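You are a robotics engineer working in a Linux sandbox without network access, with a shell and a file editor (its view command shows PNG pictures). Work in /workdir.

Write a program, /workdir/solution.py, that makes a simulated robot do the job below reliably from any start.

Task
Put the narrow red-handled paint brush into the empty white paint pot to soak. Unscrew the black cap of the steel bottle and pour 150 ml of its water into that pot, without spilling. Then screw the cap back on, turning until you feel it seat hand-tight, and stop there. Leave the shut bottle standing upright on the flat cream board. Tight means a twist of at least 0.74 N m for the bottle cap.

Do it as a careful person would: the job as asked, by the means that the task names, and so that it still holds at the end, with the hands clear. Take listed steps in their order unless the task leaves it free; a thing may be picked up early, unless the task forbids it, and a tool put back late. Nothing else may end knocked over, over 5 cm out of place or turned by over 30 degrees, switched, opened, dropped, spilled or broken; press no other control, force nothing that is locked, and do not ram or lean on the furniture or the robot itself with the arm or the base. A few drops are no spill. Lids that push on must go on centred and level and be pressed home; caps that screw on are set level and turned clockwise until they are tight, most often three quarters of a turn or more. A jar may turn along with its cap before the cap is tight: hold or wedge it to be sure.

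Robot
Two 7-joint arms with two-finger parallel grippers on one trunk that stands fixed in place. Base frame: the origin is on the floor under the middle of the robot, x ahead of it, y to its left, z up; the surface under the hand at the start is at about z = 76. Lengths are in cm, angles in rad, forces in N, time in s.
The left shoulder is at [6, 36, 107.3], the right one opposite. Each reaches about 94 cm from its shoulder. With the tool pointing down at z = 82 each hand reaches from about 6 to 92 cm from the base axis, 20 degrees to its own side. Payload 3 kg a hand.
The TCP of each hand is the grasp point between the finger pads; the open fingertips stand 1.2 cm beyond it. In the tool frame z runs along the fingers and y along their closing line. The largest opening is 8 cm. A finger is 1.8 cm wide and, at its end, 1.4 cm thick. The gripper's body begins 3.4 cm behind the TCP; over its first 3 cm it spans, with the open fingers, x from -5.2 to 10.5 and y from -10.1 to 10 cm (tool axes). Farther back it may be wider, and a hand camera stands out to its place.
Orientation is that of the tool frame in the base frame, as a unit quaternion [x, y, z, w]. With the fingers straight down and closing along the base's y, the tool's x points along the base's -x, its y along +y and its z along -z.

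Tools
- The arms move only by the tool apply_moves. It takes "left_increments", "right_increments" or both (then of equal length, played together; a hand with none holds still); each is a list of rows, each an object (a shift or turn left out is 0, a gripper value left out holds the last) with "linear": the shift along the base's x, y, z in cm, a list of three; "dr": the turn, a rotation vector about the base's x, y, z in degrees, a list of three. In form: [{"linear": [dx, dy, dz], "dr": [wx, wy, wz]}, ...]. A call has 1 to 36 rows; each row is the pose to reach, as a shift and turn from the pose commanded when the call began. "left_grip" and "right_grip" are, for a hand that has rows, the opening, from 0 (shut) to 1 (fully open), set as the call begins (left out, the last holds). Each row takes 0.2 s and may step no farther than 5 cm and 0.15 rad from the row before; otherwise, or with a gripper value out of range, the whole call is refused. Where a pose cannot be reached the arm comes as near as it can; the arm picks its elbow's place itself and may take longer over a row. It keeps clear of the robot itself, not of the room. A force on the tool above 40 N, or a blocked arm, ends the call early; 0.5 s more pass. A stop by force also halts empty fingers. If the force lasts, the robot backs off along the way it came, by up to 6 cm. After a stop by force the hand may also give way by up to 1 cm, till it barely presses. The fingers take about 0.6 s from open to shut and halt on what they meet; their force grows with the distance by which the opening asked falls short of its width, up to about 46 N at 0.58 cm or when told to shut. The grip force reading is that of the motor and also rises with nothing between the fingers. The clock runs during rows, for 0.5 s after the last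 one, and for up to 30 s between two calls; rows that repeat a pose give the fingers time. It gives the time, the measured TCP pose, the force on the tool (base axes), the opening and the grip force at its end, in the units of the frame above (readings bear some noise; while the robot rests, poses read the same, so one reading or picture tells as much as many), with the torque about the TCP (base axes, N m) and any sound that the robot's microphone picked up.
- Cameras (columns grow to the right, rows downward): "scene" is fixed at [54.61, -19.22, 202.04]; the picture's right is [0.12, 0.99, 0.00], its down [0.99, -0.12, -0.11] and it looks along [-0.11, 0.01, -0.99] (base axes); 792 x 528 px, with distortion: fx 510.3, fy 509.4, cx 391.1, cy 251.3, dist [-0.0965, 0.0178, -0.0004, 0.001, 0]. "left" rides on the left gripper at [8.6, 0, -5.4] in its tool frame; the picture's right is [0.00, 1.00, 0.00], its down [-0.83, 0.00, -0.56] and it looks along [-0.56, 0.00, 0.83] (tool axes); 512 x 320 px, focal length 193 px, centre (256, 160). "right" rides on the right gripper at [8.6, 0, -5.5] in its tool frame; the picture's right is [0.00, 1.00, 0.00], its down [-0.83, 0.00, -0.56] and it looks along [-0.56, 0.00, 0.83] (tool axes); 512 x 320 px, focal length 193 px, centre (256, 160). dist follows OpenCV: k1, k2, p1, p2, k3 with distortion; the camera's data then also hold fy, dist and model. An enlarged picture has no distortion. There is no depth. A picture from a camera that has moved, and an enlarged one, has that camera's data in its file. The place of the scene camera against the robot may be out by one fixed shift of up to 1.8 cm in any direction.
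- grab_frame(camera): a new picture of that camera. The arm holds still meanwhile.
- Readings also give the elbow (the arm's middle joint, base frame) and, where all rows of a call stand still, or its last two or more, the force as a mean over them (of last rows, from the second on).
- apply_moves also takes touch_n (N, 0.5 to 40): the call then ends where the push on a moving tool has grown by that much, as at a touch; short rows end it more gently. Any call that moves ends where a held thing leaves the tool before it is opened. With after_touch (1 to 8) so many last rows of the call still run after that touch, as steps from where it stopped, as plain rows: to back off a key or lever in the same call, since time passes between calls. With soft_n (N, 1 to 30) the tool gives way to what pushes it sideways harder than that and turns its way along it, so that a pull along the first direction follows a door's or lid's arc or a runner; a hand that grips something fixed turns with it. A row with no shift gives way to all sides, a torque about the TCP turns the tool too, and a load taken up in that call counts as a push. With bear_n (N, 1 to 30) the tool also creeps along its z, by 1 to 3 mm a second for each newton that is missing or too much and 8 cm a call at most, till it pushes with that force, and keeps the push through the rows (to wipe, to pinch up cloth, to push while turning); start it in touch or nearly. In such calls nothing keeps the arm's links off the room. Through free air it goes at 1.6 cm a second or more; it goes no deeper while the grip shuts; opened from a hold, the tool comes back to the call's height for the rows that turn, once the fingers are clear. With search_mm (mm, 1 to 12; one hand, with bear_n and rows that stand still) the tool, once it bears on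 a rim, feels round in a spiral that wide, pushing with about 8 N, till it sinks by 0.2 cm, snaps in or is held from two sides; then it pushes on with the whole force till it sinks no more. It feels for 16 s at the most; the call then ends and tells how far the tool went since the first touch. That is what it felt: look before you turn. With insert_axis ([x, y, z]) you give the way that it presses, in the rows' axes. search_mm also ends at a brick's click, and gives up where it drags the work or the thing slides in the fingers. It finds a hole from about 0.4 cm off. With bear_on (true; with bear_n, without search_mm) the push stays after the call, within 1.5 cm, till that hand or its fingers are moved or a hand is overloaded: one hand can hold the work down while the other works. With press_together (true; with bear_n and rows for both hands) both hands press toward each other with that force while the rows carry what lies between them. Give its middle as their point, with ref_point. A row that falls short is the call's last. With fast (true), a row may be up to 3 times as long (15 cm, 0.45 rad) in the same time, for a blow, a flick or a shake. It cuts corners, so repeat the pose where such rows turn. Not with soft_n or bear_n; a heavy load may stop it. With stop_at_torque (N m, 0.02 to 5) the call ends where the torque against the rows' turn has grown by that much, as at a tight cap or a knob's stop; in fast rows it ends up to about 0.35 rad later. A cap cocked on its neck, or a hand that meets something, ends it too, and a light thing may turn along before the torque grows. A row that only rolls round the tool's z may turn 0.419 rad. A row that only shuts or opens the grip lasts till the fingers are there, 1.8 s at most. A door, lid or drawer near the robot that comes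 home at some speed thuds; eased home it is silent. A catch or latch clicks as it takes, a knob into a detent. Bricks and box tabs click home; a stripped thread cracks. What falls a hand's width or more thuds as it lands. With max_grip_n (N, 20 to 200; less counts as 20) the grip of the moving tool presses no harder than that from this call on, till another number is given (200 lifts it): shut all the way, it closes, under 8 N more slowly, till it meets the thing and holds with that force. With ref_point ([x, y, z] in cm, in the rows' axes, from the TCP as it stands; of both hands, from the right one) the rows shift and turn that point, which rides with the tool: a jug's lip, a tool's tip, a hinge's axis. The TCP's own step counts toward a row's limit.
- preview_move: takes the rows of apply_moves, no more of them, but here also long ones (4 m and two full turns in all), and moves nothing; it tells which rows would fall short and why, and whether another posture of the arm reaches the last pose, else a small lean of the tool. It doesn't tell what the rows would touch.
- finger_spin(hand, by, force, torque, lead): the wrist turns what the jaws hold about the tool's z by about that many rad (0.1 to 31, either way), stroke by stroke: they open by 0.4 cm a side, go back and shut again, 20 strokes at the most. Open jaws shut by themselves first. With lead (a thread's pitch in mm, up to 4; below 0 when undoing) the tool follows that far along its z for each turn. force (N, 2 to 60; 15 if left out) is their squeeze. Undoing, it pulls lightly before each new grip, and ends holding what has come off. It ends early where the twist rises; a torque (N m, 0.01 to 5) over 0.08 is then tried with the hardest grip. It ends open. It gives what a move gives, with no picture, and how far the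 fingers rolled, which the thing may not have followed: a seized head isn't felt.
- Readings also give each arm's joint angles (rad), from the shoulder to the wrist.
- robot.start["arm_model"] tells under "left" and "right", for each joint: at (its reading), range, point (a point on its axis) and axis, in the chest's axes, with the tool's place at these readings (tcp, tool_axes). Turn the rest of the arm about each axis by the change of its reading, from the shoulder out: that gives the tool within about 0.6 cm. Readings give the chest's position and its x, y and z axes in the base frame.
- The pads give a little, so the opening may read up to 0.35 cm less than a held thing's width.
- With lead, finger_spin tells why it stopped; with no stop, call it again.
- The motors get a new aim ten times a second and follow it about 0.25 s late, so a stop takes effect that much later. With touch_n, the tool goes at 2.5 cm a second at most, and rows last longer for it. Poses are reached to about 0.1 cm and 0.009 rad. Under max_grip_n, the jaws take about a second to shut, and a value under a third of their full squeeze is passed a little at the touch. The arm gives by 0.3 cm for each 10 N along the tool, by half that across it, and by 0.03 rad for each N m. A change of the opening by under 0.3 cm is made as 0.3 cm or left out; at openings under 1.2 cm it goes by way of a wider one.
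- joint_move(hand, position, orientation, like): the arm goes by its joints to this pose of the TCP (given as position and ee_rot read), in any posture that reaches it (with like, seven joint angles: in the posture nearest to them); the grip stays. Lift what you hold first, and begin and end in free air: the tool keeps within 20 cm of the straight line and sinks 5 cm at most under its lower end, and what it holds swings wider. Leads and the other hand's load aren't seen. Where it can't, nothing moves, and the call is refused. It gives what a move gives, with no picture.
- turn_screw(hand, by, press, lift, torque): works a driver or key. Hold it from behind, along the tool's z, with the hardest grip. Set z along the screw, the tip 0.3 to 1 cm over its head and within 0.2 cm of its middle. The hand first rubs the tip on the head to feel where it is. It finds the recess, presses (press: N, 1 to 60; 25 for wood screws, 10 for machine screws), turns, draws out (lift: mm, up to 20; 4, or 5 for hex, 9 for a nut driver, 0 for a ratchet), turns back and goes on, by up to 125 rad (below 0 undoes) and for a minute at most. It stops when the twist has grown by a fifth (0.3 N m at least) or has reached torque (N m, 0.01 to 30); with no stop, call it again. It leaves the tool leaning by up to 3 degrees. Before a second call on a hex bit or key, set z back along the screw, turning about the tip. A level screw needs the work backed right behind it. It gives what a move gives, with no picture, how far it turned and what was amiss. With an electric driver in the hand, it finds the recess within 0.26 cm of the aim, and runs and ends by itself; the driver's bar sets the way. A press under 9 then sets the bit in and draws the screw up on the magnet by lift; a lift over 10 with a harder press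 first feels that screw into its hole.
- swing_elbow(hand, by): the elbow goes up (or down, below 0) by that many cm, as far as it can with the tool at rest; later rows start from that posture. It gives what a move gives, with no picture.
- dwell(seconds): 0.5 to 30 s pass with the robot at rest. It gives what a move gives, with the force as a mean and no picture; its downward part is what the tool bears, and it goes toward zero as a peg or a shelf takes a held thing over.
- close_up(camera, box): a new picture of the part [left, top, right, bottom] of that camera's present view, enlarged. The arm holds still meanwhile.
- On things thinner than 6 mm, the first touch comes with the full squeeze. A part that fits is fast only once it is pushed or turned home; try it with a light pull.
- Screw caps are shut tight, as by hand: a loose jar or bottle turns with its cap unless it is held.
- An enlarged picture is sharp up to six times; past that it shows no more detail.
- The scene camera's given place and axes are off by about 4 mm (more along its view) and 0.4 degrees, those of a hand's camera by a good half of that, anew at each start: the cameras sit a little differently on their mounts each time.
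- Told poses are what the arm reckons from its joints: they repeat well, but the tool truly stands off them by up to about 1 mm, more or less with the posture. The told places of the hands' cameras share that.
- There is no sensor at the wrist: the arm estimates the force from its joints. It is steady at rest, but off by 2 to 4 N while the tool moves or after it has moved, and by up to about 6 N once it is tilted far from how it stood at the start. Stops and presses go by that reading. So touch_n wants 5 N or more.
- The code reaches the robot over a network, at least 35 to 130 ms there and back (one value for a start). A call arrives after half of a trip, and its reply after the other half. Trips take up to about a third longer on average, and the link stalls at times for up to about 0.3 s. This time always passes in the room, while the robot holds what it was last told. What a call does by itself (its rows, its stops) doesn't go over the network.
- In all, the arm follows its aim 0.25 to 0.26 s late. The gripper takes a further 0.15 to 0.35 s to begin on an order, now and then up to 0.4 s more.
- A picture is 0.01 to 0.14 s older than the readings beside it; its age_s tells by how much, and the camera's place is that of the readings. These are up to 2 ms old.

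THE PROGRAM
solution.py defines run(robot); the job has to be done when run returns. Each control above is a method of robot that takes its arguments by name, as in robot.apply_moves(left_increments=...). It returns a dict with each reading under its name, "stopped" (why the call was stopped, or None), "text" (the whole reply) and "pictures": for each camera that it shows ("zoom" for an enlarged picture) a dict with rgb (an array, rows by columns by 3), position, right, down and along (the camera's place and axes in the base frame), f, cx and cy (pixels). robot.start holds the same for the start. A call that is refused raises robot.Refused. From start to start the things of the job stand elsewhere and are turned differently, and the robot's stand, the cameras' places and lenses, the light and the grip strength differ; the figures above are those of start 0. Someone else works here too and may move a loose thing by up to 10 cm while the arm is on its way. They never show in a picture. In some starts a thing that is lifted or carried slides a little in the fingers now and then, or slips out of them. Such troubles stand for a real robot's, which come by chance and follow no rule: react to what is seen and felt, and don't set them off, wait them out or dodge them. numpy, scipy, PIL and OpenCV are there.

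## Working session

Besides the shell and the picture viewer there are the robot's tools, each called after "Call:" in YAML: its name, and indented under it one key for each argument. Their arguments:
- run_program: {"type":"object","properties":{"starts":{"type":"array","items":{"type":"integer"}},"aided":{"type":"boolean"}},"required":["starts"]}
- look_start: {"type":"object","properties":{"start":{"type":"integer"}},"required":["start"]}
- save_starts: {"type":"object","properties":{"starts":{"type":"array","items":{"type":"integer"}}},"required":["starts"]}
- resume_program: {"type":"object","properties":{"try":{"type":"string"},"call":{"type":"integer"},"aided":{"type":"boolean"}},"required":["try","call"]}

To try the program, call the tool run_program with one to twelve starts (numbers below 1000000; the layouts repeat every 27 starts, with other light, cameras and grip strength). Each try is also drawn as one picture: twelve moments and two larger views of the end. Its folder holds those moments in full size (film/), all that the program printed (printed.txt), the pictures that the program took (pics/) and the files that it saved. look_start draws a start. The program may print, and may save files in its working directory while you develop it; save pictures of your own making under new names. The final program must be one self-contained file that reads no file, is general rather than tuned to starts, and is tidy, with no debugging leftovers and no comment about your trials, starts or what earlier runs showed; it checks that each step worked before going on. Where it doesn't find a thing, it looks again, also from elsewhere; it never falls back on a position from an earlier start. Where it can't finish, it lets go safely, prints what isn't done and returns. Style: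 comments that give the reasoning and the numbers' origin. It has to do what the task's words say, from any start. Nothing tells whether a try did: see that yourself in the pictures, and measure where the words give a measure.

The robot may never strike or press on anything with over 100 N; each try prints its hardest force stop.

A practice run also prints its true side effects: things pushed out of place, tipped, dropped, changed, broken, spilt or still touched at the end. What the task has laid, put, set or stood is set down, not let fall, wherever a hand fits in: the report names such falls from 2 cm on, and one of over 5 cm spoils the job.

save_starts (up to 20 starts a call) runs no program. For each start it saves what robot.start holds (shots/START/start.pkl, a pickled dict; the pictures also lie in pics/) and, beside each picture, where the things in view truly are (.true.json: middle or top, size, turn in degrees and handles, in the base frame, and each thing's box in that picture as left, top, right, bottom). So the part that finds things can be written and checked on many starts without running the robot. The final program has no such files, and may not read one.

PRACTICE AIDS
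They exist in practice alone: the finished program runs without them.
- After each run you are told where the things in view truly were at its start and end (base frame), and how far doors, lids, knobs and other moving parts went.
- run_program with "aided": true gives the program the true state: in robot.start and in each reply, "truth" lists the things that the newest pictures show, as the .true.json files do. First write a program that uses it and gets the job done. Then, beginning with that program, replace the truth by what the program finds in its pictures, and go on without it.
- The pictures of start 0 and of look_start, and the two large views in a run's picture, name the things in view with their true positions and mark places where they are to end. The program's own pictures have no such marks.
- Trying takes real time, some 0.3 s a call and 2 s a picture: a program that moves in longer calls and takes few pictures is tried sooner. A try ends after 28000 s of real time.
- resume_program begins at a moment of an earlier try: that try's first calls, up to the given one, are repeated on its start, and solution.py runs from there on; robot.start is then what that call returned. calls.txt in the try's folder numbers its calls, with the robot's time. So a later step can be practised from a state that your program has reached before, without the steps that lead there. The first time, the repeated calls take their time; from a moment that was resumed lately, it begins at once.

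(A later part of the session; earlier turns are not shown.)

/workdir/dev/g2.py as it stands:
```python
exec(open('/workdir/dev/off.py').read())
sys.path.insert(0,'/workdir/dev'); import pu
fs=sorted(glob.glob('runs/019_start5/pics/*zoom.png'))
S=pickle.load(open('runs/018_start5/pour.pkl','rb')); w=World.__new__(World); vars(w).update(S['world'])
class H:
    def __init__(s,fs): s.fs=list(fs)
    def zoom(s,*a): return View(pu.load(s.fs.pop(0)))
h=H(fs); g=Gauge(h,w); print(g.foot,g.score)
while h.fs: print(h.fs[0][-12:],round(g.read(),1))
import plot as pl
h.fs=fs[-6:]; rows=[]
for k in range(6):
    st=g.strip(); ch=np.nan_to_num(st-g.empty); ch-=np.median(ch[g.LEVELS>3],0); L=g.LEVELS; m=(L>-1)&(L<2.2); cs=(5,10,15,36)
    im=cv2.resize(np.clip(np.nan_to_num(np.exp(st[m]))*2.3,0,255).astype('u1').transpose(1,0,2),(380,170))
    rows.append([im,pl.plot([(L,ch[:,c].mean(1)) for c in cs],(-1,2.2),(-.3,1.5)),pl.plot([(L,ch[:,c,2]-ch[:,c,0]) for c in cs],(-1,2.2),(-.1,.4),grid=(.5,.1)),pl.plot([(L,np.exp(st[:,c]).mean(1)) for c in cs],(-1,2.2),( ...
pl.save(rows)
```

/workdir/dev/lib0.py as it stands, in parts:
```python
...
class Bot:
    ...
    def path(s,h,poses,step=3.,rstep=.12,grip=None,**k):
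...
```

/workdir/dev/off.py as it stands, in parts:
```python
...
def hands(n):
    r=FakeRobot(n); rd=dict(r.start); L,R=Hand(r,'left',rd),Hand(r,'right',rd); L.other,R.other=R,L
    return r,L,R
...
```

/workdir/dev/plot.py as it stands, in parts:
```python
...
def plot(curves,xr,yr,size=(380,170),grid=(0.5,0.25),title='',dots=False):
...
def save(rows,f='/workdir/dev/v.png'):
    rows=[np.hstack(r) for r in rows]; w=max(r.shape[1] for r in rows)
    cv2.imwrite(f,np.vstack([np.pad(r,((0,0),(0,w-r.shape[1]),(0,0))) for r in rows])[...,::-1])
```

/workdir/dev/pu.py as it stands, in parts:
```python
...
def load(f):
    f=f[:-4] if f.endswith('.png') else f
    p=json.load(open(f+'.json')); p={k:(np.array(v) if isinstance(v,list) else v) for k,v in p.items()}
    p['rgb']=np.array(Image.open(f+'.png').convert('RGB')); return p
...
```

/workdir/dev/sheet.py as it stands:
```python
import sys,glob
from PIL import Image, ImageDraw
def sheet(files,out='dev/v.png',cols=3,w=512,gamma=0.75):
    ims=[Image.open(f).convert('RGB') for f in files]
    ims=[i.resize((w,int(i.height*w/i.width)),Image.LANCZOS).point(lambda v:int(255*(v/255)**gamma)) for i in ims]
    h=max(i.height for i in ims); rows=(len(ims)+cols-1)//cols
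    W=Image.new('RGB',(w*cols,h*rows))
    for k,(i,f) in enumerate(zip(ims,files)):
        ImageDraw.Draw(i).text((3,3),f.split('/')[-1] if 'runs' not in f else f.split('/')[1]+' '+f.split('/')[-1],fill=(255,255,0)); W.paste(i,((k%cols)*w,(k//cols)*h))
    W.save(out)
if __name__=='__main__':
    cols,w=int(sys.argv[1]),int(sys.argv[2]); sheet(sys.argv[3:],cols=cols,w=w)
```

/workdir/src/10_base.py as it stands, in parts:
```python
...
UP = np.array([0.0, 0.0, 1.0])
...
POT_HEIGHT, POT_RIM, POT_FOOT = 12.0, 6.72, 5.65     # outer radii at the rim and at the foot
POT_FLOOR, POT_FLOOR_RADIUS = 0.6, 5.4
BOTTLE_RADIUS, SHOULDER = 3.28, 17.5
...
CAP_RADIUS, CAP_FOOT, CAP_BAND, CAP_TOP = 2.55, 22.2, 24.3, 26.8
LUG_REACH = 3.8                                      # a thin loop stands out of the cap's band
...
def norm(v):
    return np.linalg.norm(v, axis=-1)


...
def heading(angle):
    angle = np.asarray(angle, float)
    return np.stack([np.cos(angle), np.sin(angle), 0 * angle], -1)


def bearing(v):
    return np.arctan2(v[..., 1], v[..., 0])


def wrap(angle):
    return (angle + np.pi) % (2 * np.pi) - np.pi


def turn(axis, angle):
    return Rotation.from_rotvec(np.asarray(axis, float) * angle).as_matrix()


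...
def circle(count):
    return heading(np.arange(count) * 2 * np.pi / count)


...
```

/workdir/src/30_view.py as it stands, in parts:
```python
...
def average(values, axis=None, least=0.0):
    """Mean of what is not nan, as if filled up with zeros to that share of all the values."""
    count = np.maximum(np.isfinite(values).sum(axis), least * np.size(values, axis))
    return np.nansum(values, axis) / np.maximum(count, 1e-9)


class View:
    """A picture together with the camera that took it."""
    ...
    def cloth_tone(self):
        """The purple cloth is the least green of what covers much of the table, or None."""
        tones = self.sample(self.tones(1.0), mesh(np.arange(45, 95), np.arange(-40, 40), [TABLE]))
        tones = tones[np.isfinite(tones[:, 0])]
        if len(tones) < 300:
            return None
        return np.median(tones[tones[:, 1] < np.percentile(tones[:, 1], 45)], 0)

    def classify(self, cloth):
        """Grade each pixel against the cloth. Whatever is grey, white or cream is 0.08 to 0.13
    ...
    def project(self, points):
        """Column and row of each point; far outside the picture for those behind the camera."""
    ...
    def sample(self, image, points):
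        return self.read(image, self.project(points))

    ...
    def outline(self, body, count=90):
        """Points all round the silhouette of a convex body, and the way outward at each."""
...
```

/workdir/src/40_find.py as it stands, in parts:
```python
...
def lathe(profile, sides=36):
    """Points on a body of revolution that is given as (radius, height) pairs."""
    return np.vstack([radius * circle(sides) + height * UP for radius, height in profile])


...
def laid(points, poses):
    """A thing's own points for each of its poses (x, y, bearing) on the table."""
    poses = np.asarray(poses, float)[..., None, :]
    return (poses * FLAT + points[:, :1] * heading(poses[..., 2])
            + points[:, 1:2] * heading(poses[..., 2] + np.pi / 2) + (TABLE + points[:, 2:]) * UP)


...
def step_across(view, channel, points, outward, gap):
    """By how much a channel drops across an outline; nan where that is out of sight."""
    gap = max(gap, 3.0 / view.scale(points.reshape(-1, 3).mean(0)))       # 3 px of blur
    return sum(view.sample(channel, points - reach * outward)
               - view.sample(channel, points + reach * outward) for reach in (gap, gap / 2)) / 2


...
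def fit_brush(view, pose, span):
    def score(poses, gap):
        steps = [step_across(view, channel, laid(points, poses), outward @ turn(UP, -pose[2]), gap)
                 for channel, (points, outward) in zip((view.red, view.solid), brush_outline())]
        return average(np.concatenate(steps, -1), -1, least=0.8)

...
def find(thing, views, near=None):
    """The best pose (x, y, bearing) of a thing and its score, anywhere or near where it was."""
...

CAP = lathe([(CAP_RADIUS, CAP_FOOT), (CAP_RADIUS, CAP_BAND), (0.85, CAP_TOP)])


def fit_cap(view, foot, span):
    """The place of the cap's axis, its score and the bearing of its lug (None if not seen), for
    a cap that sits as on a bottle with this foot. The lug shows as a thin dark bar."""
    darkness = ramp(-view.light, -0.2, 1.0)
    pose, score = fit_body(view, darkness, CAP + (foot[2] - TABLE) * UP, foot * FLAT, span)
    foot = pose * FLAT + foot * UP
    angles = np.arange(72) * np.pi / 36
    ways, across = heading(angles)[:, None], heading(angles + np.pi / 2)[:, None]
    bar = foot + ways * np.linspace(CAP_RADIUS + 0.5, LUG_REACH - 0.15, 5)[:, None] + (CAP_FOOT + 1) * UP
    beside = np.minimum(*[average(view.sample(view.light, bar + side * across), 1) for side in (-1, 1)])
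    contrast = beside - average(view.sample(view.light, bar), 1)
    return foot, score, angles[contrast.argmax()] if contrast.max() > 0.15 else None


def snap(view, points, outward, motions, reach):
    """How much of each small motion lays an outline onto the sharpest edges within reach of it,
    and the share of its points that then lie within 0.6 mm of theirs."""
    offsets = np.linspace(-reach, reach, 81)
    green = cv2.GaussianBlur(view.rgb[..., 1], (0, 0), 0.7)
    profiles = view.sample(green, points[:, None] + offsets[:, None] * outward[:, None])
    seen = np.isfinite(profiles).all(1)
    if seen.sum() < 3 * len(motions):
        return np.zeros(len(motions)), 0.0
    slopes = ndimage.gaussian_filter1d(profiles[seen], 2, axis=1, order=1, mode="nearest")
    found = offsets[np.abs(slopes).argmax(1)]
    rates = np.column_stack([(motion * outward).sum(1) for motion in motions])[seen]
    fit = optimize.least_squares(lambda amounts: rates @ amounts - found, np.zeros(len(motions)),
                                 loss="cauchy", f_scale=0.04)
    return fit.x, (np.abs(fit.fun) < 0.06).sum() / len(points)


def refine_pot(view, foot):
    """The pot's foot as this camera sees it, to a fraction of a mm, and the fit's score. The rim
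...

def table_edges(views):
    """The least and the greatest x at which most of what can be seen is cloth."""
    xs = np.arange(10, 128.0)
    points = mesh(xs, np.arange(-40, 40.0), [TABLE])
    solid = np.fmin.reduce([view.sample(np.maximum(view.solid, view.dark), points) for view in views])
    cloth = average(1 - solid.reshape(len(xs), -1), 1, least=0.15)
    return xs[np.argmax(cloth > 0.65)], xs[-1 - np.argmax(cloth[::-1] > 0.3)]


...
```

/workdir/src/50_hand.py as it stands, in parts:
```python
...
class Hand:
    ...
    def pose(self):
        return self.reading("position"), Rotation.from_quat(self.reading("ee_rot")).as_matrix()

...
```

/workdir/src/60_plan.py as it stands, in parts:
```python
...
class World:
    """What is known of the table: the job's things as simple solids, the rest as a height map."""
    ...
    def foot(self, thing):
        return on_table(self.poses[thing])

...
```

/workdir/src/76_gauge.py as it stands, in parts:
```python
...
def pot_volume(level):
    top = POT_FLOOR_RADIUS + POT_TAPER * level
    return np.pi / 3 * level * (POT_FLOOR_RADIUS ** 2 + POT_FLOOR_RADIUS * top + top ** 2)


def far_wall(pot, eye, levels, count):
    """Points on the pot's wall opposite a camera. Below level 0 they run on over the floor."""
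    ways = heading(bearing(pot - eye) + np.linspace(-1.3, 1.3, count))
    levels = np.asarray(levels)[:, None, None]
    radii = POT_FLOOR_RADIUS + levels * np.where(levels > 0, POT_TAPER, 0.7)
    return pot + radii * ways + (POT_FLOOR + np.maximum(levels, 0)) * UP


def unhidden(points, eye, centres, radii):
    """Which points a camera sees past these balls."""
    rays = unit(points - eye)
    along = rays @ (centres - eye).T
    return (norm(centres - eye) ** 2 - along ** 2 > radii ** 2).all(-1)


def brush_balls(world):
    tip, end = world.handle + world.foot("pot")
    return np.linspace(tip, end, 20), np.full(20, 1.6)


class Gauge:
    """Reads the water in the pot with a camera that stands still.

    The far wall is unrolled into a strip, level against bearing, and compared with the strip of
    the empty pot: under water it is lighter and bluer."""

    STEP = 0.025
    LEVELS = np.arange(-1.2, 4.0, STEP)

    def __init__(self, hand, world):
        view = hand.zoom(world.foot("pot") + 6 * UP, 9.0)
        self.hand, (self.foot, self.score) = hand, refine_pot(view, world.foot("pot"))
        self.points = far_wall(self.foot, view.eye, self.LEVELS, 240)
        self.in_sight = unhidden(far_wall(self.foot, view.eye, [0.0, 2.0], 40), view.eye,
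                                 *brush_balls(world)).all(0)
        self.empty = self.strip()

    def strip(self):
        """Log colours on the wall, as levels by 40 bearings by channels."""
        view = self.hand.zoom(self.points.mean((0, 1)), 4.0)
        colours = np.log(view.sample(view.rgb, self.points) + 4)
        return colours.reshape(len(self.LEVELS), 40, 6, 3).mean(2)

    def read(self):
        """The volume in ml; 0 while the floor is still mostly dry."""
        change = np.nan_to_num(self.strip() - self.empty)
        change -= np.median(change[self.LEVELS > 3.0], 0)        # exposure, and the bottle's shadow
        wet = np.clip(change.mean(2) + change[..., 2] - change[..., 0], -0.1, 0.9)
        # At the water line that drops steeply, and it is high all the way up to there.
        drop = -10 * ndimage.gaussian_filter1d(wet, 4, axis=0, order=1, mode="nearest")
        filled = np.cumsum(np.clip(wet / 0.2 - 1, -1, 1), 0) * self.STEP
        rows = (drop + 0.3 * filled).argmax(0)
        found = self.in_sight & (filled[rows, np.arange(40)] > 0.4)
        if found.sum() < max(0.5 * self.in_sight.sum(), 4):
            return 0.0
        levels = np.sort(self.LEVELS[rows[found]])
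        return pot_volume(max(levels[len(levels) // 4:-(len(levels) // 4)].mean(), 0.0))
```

```bash
cd /workdir && ls runs/020_start1/pics/*.png | head -9 | tr '\n' ' '; for n in 5 0 6; do echo; ls runs/020_start$n/pics/*.png | sed 's/.*pics.//' | tr '\n' ' ' | sed 's/.png//g'; done; python3 dev/sheet.py 2 700 $(ls runs/020_start1/pics/*.png | sed -n '7,8p') $(ls runs/020_start0/pics/*zoom.png | head -2)
```

```text
runs/020_start1/pics/000_left.png runs/020_start1/pics/000_right.png runs/020_start1/pics/000_scene.png runs/020_start1/pics/003_left.png runs/020_start1/pics/004_right.png runs/020_start1/pics/006_scene.png runs/020_start1/pics/012_right.png runs/020_start1/pics/013_left.png runs/020_start1/pics/014_scene.png 
000_left 000_right 000_scene 003_left 004_right 005_scene 010_left 012_left 023_left 025_right 037_left 038_right 039_scene 040_right 041_left 045_right 047_right 054_zoom 083_left 084_zoom 090_left 091_zoom 092_zoom 095_zoom 097_zoom 099_zoom 101_zoom 103_zoom 105_zoom 107_zoom 109_zoom 112_zoom 114_zoom 116_zoom 118_zoom 120_zoom 122_zoom 124_zoom 126_zoom 128_zoom 131_zoom 133_zoom 135_zoom 137_zoom 139_zoom 141_zoom 142_zoom 144_zoom 146_zoom 147_zoom 149_zoom 152_zoom 153_zoom 155_zoom 157_zoom 159_zoom 161_zoom 166_zoom 167_left 
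000_left 000_right 000_scene 005_left 006_right 007_scene 014_right 017_right 018_left 027_right 028_left 041_left 042_right 043_scene 044_right 045_left 049_right 051_right 052_left 059_zoom 093_left 094_zoom 099_left 100_zoom 101_zoom 104_zoom 106_zoom 108_zoom 110_zoom 112_zoom 114_zoom 116_zoom 118_zoom 121_zoom 123_zoom 125_zoom 127_zoom 129_zoom 131_zoom 133_zoom 135_zoom 138_zoom 140_zoom 142_zoom 144_zoom 146_zoom 147_zoom 149_zoom 151_zoom 152_zoom 154_zoom 157_zoom 158_zoom 160_zoom 162_zoom 163_zoom 165_zoom 167_zoom 169_zoom 171_zoom 
000_left 000_right 000_scene 003_left 004_right 005_scene 013_left 015_left 016_right 026_left 027_right 028_scene 041_left 042_right 043_scene 044_right 045_left 049_right 051_right 058_zoom 087_left 088_zoom 092_left 093_zoom 094_zoom 097_zoom 099_zoom 101_zoom 103_zoom 105_zoom 107_zoom 109_zoom 112_zoom 114_zoom 116_zoom 118_zoom 120_zoom 122_zoom 124_zoom 126_zoom 129_zoom 131_zoom 133_zoom 135_zoom 137_zoom 139_zoom 140_zoom 142_zoom 144_zoom 145_zoom 148_zoom 150_zoom 151_zoom 153_zoom 155_zoom 156_zoom 158_zoom 160_zoom 162_zoom 165_zoom 169_zoom 170_left 
```

View /workdir/dev/v.png

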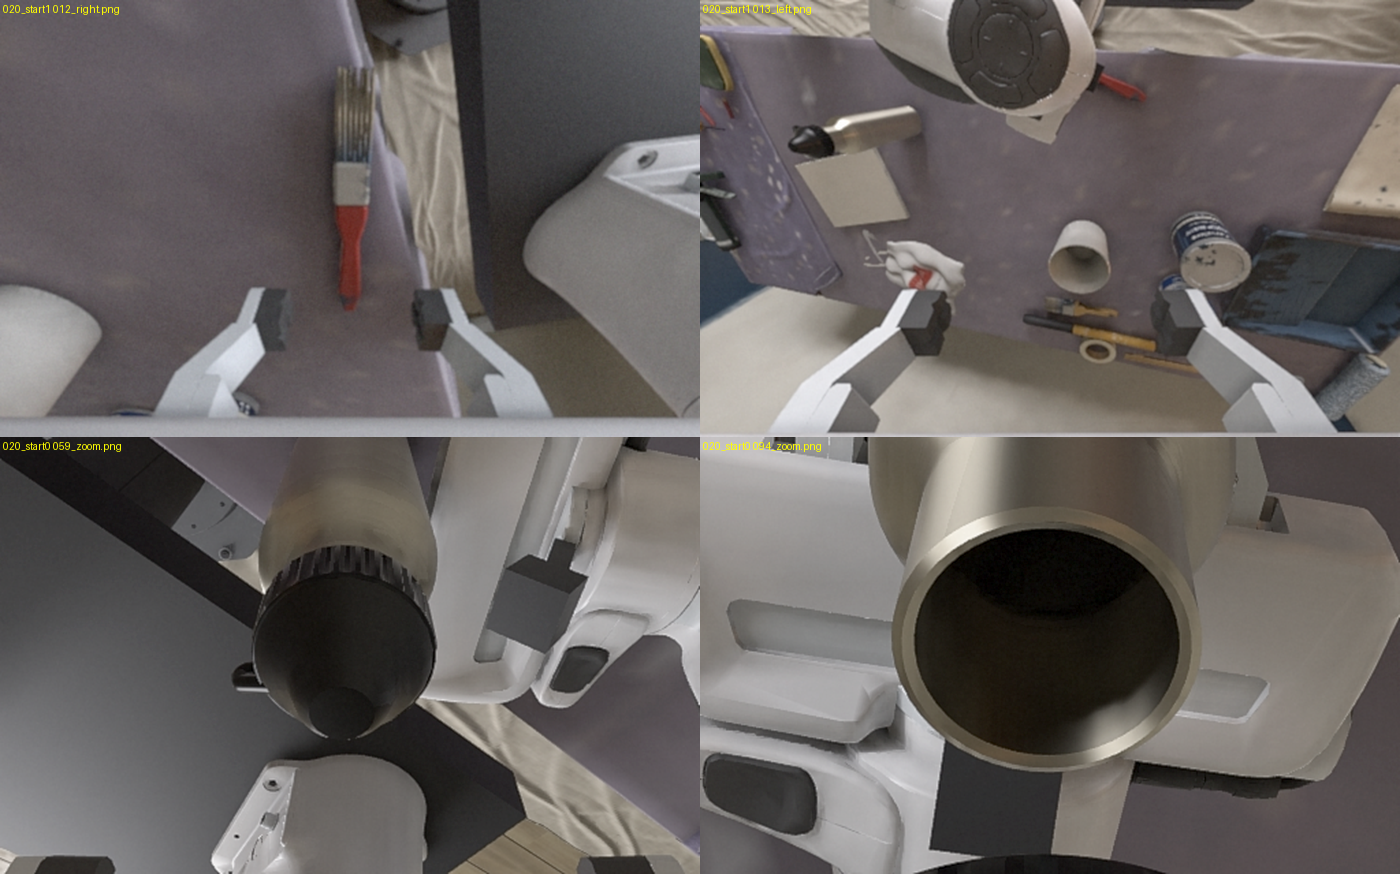

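```bash
cd /workdir && python3 dev/sheet.py 4 400 runs/020_start5/pics/{091,142,147,153,137,139,141,166}_zoom.png runs/020_start0/pics/{100,147,158,171}_zoom.png runs/020_start6/pics/{093,151,162,165}_zoom.png
```

```text
(no output)
```

View /workdir/dev/v.png

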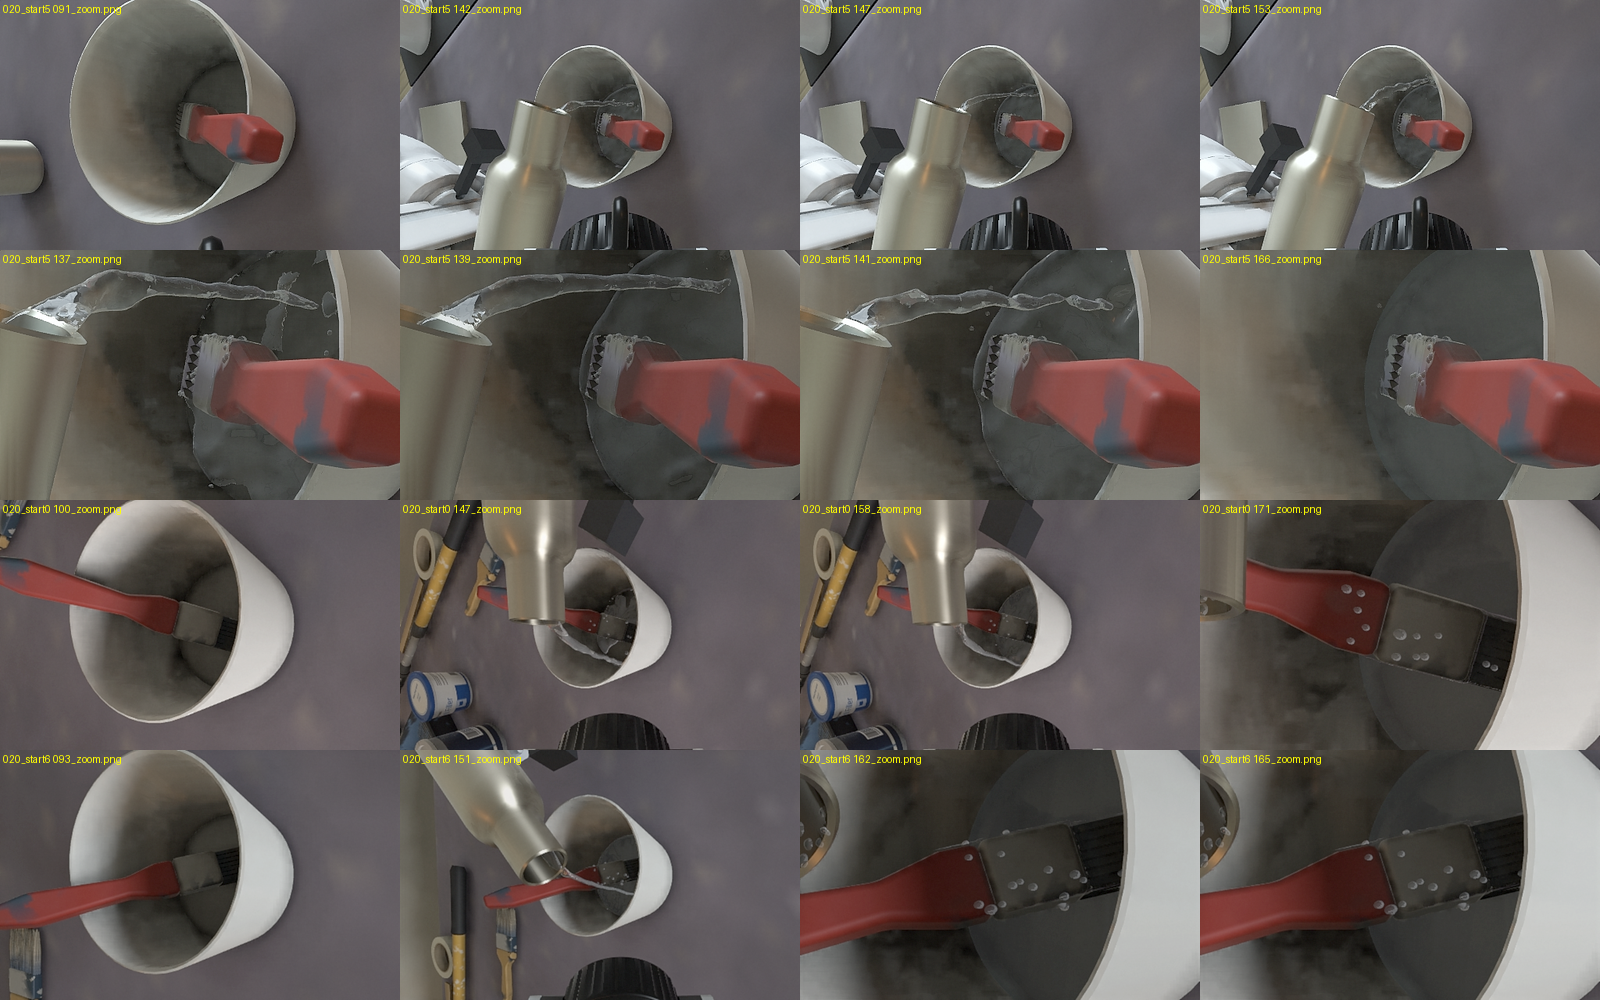

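```bash
cd /workdir && cat > dev/g4.py <<'E'
exec(open('/workdir/dev/off.py').read())
sys.path.insert(0,'/workdir/dev'); import pu, plot as pl
class H:
    def __init__(s,fs): s.fs=list(fs)
    def zoom(s,*a): return View(pu.load(s.fs.pop(0)))
def gauge(run):
    fs=sorted(glob.glob(f'runs/{run}/pics/*zoom.png')); f=[pu.load(x)['f'] for x in fs]
    S=pickle.load(open(f'runs/{run}/open.pkl','rb')); w=World.__new__(World); vars(w).update(S['world'])
    eyes=np.array([pu.load(x)['position'] for x in fs]); k=[i for i in range(len(fs)-3) if norm(eyes[i]-eyes[i+3])<0.2 and norm(eyes[i]-w.foot('pot'))>30][0]
    use=[fs[k]]+[x for x,g,e in zip(fs[k+1:],f[k+1:],eyes[k+1:]) if abs(g-f[k+1])<30 and norm(e-eyes[k])<0.3]
    h=H(use); return Gauge(h,w),h,use[2:]
if __name__=='__main__':
    rows=[]
    for run in sys.argv[1:]:
        g,h,fs=gauge(run); print(run,g.foot,g.score,[round(g.read()) for _ in fs][-13:])
        for x in (fs[-7],fs[-2]):
            h.fs=[x]; st=g.strip(); ch=np.nan_to_num(st-g.empty); ch-=np.median(ch[g.LEVELS>3],0); L=g.LEVELS; m=(L>-1)&(L<2.6); cs=np.flatnonzero(g.in_sight)[2::7]
            im=cv2.resize(np.clip(np.nan_to_num(np.exp(st[m]))*2.3,0,255).astype('u1').transpose(1,0,2),(380,170))
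            e=np.exp(g.empty).mean(2)
            rows.append([im,pl.plot([(L,ch[:,c].mean(1)) for c in cs],(-1,2.6),(-.3,1.3),title=x[5:]),pl.plot([(L,ch[:,c,2]-ch[:,c,0]) for c in cs],(-1,2.6),(-.1,.4),grid=(.5,.1)),pl.plot([(L,np.exp(st[:,c]).mean(1) if x==fs[-2] else e[:,c]) for c in cs],(-1,2.6),(0,90),grid=(.5,20),title='cur' if x==fs[-2] else 'empty')])
    pl.save(rows)
E
python3 dev/g4.py 020_start5 020_start0 020_start6
```

```text
020_start5 [55.66 13.97 75.83] 0.8 [0, 40, 70, 67, 87, 96, 107, 147, 159, 171, 171, 171, 167]
020_start0 [54.7   7.43 76.04] 0.8555555555555555 [0, 0, 33, 60, 76, 87, 103, 123, 151, 161, 168, 168, 169]
020_start6 [73.56  3.91 75.91] 0.8777777777777778 [0, 8, 57, 89, 94, 103, 115, 142, 152, 161, 153, 161, 151]
```

View /workdir/dev/v.png

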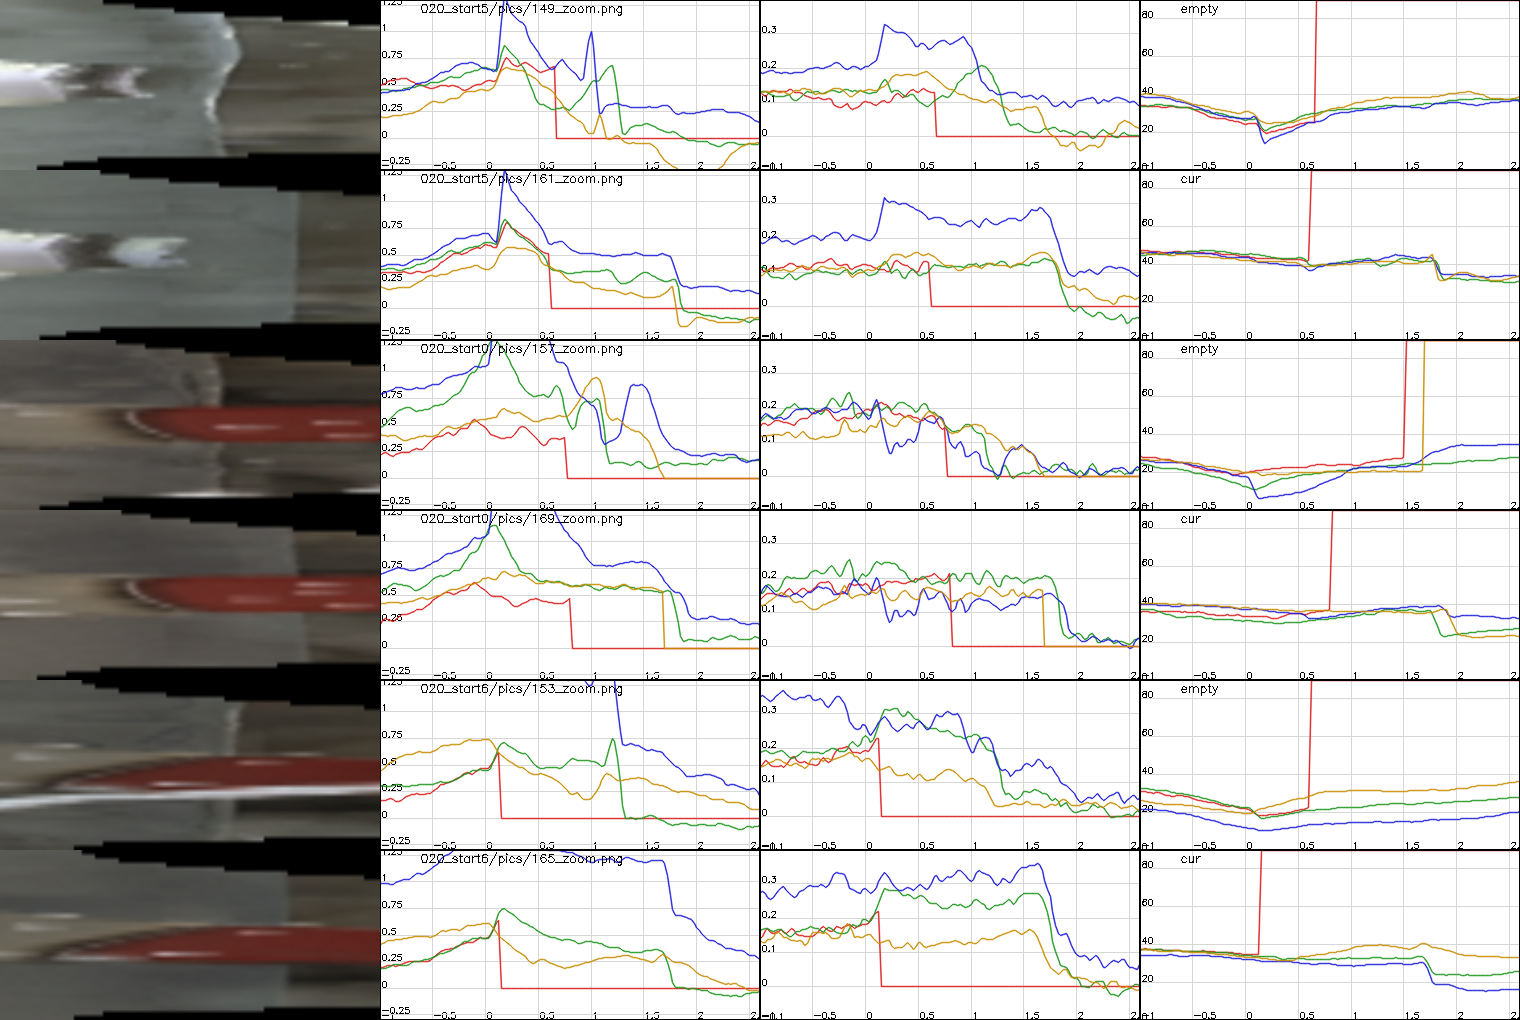

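```bash
cd /workdir && python3 - <<'E'
s=open('src/76_gauge.py').read()
a=s.index("class Gauge")
s=s[:a]+'''class Gauge:
    """Reads the water in the pot with a camera that stands still.

    The far wall is unrolled into a strip, level against bearing. Water is lighter and bluer than
    the shaded wall, so the strip drops at the water line, where that of the empty pot does not."""

    STEP = 0.02
    LEVELS = np.arange(-1.0, 4.0, STEP)

    def __init__(self, hand, world):
        view = hand.zoom(world.foot("pot") + 8 * UP, 10.0)
        self.hand, (self.foot, self.score) = hand, refine_pot(view, world.foot("pot"))
        self.points = far_wall(self.foot, view.eye, self.LEVELS, 180)
        in_sight = unhidden(far_wall(self.foot, view.eye, [0.0, 2.0], 30), view.eye, *brush_balls(world))
        self.in_sight = in_sight.all(0)
        self.empty = self.strip()

    def strip(self):
        view = self.hand.zoom(self.points[0].mean(0), 6.0)
        colours = np.log(view.sample(view.rgb, self.points) + 4)
        tones = colours.mean(2) + colours[..., 2] - colours[..., 0]
        tones = np.nan_to_num(tones.reshape(len(self.LEVELS), 30, 6).mean(2)[:, self.in_sight])
        return tones - np.median(tones[self.LEVELS > 3.0])             # the exposure varies

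    def read(self):
        """The volume in ml; 0 while the floor is still mostly dry."""
        strip = self.strip()
        change = strip - self.empty
        if np.median(change[(self.LEVELS > -0.5) & (self.LEVELS < 0)]) < 0.2:
            return 0.0
        drops = -ndimage.gaussian_filter1d([strip, change], 4, axis=1, order=1, mode="nearest").max(0)
        # Waves bend the line by up to 4 mm. Its rough level is settled first, by all bearings.
        votes = ndimage.maximum_filter1d(np.clip(drops, 0, 0.04), 10, axis=0).mean(1)
        rough = self.LEVELS[ndimage.gaussian_filter1d(votes, 6).argmax()]
        near = np.abs(self.LEVELS - rough) < 0.4
        levels = np.sort(self.LEVELS[near][drops[near].argmax(0)])
        quarter = len(levels) // 4
        return pot_volume(max(levels[quarter:len(levels) - quarter].mean(), 0.0))


'''
s=s.replace("np.linspace(-1.3, 1.3, count)","np.linspace(-1.1, 1.1, count)")
open('src/76_gauge.py','w').write(s)
s=open('src/10_base.py').read()
s=s.replace("POT_FLOOR, POT_FLOOR_RADIUS = 0.6, 5.4","POT_FLOOR, POT_FLOOR_RADIUS = 0.7, 5.4")
open('src/10_base.py','w').write(s)

s=open('src/40_find.py').read()
a=s.index("CAP = lathe"); b=s.index("def snap"); c=s.index("def table_edges")
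s=s[:a]+s[b:c]+'''CAP = lathe([(CAP_RADIUS, CAP_FOOT), (CAP_RADIUS, CAP_BAND), (0.85, CAP_TOP)])


def refine_cap(view, foot):
    """The foot of the bottle whose cap this camera sees, and the fit's score."""
    for reach in (0.7, 0.4, 0.2):
        amounts, score = snap(view, *view.outline(foot + CAP), np.eye(3)[:2], reach)
        foot = foot + [*amounts, 0]
    return foot, score


LUG_BEARINGS = np.arange(72) * np.pi / 36


def lug_contrast(view, foot):
    """For each bearing, by how much a thin bar there is darker than both its sides."""
    ways, across = heading(LUG_BEARINGS)[:, None], heading(LUG_BEARINGS + np.pi / 2)[:, None]
    bar = foot + ways * np.linspace(CAP_RADIUS + 0.6, LUG_REACH - 0.15, 6)[:, None] + (CAP_FOOT + 1) * UP
    light = view.tones(1.0)[..., 0].copy()
    beside = np.minimum(*[average(view.sample(light, bar + side * across), 1) for side in (-0.9, 0.9)])
    return beside - average(view.sample(light, bar), 1)


'''+s[c:]
s=s.replace('''        steps = [step_across(view, channel, laid(points, poses), outward @ turn(UP, -pose[2]), gap)
''','''        gap = max(gap, 0.55)             # from close by, the outline is no truer than this
        steps = [step_across(view, channel, laid(points, poses), outward @ turn(UP, -pose[2]), gap)
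''')
open('src/40_find.py','w').write(s)
E
python3 dev/g4.py 020_start5 020_start0 020_start6 2>&1 | grep 020_; sed -i 's/^        for x in (fs\[-7\],fs\[-2\]):/        for x in ():/; s/^    pl.save(rows)//' dev/g4.py; python3 dev/g4.py 020_start5 020_start0 020_start6; python3 dev/g2.py 2>/dev/null | head -12 | tr '\n' ' '
cat > dev/g5.py <<'E'
exec(open('/workdir/dev/off.py').read())
sys.path.insert(0,'/workdir/dev'); import pu
for f,foot,yaw in [('018_start5/pics/055',[49.4,-13.93,76],73),('020_start5/pics/054',[49.37,-13.9,76],73),('020_start0/pics/059',[31.55,-15.42,76],153),('020_start6/pics/058',[64.66,-13.36,76],-47)]:
    v=View(pu.load(f'runs/{f}_zoom.png')); p,s=refine_cap(v,np.array(foot)); c=lug_contrast(v,p); print(f,p,round(s,2),'lug',np.degrees(LUG_BEARINGS[c.argmax()]),yaw,c.max().round(2),np.sort(c[np.abs(wrap(LUG_BEARINGS-LUG_BEARINGS[c.argmax()]))>0.4])[-1].round(2),'cam',np.degrees(bearing(v.eye-p)).round())
r,L,R=hands(1)
for f,h in(('012_right',R),('013_left',L)):
    v=View(pu.load(f'runs/020_start1/pics/{f}.png')); t=View(pu.load('runs/020_start1/pics/'+('004_right' if h is R else '003_left')+'.png')).cloth_tone(); print(find('brush',[v.classify(t)],np.array([28.1,25.1,4.38])))
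E
python3 dev/g5.py
```

```text
020_start5 [55.66 13.97 75.83] 0.8 [0, 40, 46, 58, 86, 88, 101, 144, 155, 164, 164, 163, 163]
020_start5 [55.66 13.97 75.83] 0.8 [0, 40, 46, 58, 86, 88, 101, 144, 155, 164, 164, 163, 163]
020_start0 [54.7   7.43 76.04] 0.8555555555555555 [0, 0, 10, 46, 69, 83, 95, 115, 146, 157, 168, 167, 167]
020_start6 [73.56  3.91 75.91] 0.8777777777777778 [0, 1, 44, 72, 88, 97, 111, 136, 148, 157, 157, 157, 155]
[55.37 13.86 75.97] 0.9333333333333333 104_zoom.png 0.0 108_zoom.png 0.0 111_zoom.png 0.0 115_zoom.png 0.0 118_zoom.png 0.0 122_zoom.png 0.0 125_zoom.png 12.6 129_zoom.png 55.2 132_zoom.png 68.9 136_zoom.png 88.8 139_zoom.png 109.7 018_start5/pics/055 [ 49.58 -14.12  76.  ] 0.47 lug 70.0 73 1.37 1.15 cam 61.0
020_start5/pics/054 [ 49.57 -14.11  76.  ] 0.49 lug 70.0 73 1.41 0.93 cam 62.0
020_start0/pics/059 [ 31.16 -15.22  76.  ] 0.46 lug 105.00000000000001 153 1.1 0.77 cam 37.0
020_start6/pics/058 [ 64.71 -13.4   76.  ] 0.57 lug 315.0 -47 1.39 0.87 cam 81.0
(array([28.07, 25.3 ,  4.38]), np.float64(0.8575817653111049))
(array([28.67, 27.38,  4.41]), np.float64(0.5305911472865513))
```

```bash
cd /workdir && cat > dev/g5.py <<'E'
exec(open('/workdir/dev/off.py').read())
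sys.path.insert(0,'/workdir/dev'); import pu, plot as pl
rows=[]
for f,foot,yaw in [('020_start5/pics/054',[49.37,-13.9,76],73),('020_start0/pics/059',[31.55,-15.42,76],153),('020_start6/pics/058',[64.66,-13.36,76],-47)]:
    v=View(pu.load(f'runs/{f}_zoom.png')); p,s=refine_cap(v,np.array(foot)); c=lug_contrast(v,p)
    im=cv2.resize((255*(v.rgb/255)**.5).astype('u1'),None,fx=2,fy=2)
    for q in v.project(v.outline(p+CAP)[0]): cv2.circle(im,tuple((q*2+1).astype(int).tolist()),1,(0,255,0),-1)
    for q in v.project(p+np.linspace(2.6,3.8,5)[:,None]*heading(np.radians(yaw))+23.2*UP): cv2.circle(im,tuple((q*2+1).astype(int).tolist()),2,(255,0,0),-1)
    rows.append(im[60:560,260:780])
pl.save([rows])
E
python3 dev/g5.py; grep -E "^#(4[5-9]|5[0-9])|cap" runs/020_start0/log.txt | cut -c1-150 | head -24
```

```text
#45 apply t71.3 R137 r [31.73, -15.71, 85.06] F [2.0, 1.8, 3.3] M [0.07, -0.27, 0.3] w 6.52 q [-0.16, 0.52, 0.19, 2.52, 1.05, 1.54, 0.14] {'right_grip
#46 joint t73.5 R143 l [41.71, 7.7, 120.48] F [-0.5, 0.4, -0.4] M [-0.01, 0.1, 0.18] w 8.0 q [0.72, -0.31, -0.09, 2.06, 0.11, 1.43, -0.56] 
#47 joint t75.6 R148 l [31.49, -15.46, 108.88] F [-0.5, 0.2, 0.7] M [-0.07, -0.01, 0.0] w 8.0 q [1.12, 0.07, -0.01, 1.94, 0.0, 1.13, -1.34] 
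  <over_cap 0.3s (3.8397243543875246)
#48 pic left R149
cap [ 31.55 -15.42  76.06] [ 31.2  -15.47  76.06] 0.21897786458333332 1.9198621771937623
#49 joint t77.0 R152 l [30.72, -12.45, 108.09] F [-0.9, -2.3, -1.6] M [0.27, -0.09, -0.1] w 8.0 q [1.09, 0.05, -0.0, 1.96, 0.04, 1.25, -1.6] 
#50 joint t78.6 R156 l [32.68, -12.64, 108.68] F [-1.9, 0.2, -0.8] M [-0.29, -0.2, -0.1] w 8.0 q [1.05, 0.06, 0.0, 1.94, 0.04, 1.23, -2.13] 
#51 joint t80.2 R160 l [34.69, -12.73, 109.33] F [-1.8, 0.2, -1.3] M [-0.19, -0.23, -0.08] w 8.0 q [1.01, 0.07, 0.01, 1.91, 0.04, 1.23, -2.67] 
#52 joint t81.3 R163 l [31.5, -15.42, 108.9] F [-0.8, 0.7, 0.7] M [0.0, -0.12, 0.12] w 8.0 q [1.04, 0.06, 0.07, 1.94, -0.0, 1.13, -2.9] 
  <over_cap 0.1s (2.269862177193762)
#53 apply t82.8 R167 l [31.52, -15.4, 102.78] F [1.0, 0.8, 1.3] M [-0.17, 0.2, 0.22] w 8.0 q [1.03, 0.12, 0.08, 2.03, -0.01, 1.0, -2.9] 
#54 apply t85.0 R172 l [31.57, -15.38, 99.77] F [-1.7, -1.4, 0.3] M [-0.02, -0.16, 0.06] w 8.0 q [1.03, 0.16, 0.09, 2.06, -0.01, 0.92, -2.9] {'touch_n
#55 apply t86.9 R177 l [31.55, -15.41, 99.79] F [-1.8, -1.1, 0.6] M [-0.08, -0.11, 0.06] w 4.96 q [1.03, 0.16, 0.09, 2.06, -0.02, 0.92, -2.89] {'left_
#56 apply t89.3 R186 l [31.57, -15.42, 99.81] F [0.0, 0.1, -0.9] M [-0.28, -0.11, -0.5] w 4.96 q [1.04, 0.16, 0.07, 2.06, -0.01, 0.93, -2.51] 
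#57 apply t94.0 R203 l [31.5, -15.35, 100.02] F [-1.0, 0.9, -1.2] M [0.4, -0.24, -0.06] w 4.96 q [1.23, 0.15, -0.13, 2.06, 0.02, 0.92, 0.23] 
#58 apply t95.8 R209 l [31.6, -15.43, 100.02] F [-1.2, -0.6, -0.7] M [-0.06, -0.21, 0.03] w 7.96 q [1.23, 0.15, -0.13, 2.07, 0.03, 0.92, 0.22] {'left_
#59 apply t96.9 R212 l [31.6, -15.39, 102.53] F [-0.6, 1.0, -3.1] M [-0.17, -0.12, -0.13] w 7.96 q [1.23, 0.12, -0.12, 2.04, 0.02, 0.97, 0.23] 
    held le cap [-0.68  0.26 -0.71] tilt 0 0
    held le cap [-0.72  0.21 -0.77] tilt 18 18
    held le cap [-0.73  0.26 -0.74] tilt 31 31
    held le cap [-0.69  0.27 -0.76] tilt 38 38
```

View /workdir/dev/v.png

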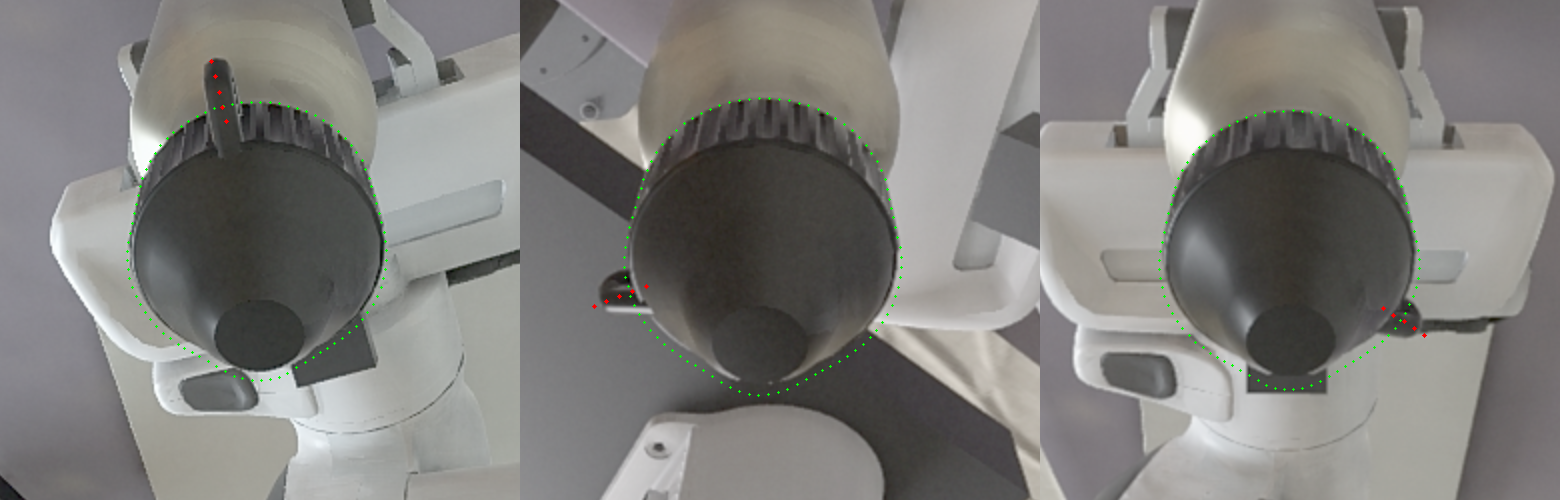

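```bash
cd /workdir && cat > dev/slides.py <<'E'
import sys,re,numpy as np
for f in sys.argv[1:]:
    last={}; out=[]; cur=''
    for l in open(f+'/log.txt'):
        if l.startswith('#'): cur=' '.join(l.split()[:5])
        m=re.match(r'\s+held (.{6}) \[(.*)\] tilt (\S+) (\d+)',l)
        if m:
            k=(m[1],cur[-1]); v=np.array(m[2].split(),float); dt=float(m[3])-float(m[4])
            if k not in last or np.abs(v-last[k]).max()>0.22: out.append(f'   {cur} {m[1]} {v} tilt {m[3]}/{m[4]}'); last[k]=v
    print(f); print('\n'.join(out[:14]))
E
python3 dev/slides.py runs/020_start{5,0,6}
```

```text
runs/020_start5
   #15 apply t21.2 R42 l  brush [-8.58 -0.    1.33] tilt 4/0
   #18 joint t26.6 R55 l  brush [-8.63  0.03  1.62] tilt 46/41
   #66 apply t117.4 R310 l le cap [ 0.64  0.05 -0.77] tilt 0/0
   #76 apply t131.1 R366 r bottle [2.86 0.   0.22] tilt 49/49
   #148 apply t175.8 R713 r bottle [ 2.9   0.45 -0.07] tilt 0/0
runs/020_start0
   #19 apply t25.5 R48 r  brush [-8.37 -0.05 -0.53] tilt 0/9
   #73 apply t129.3 R310 l le cap [-0.68  0.26 -0.71] tilt 0/0
   #82 apply t143.6 R360 r bottle [ 2.86 -0.    0.5 ] tilt 50/50
runs/020_start6
   #18 apply t24.4 R47 l  brush [-8.75  0.14  2.09] tilt 0/8
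   #69 apply t120.3 R318 l le cap [-0.55  0.47 -0.53] tilt 0/0
   #77 apply t131.4 R365 r bottle [2.81 0.08 0.12] tilt 50/50
```

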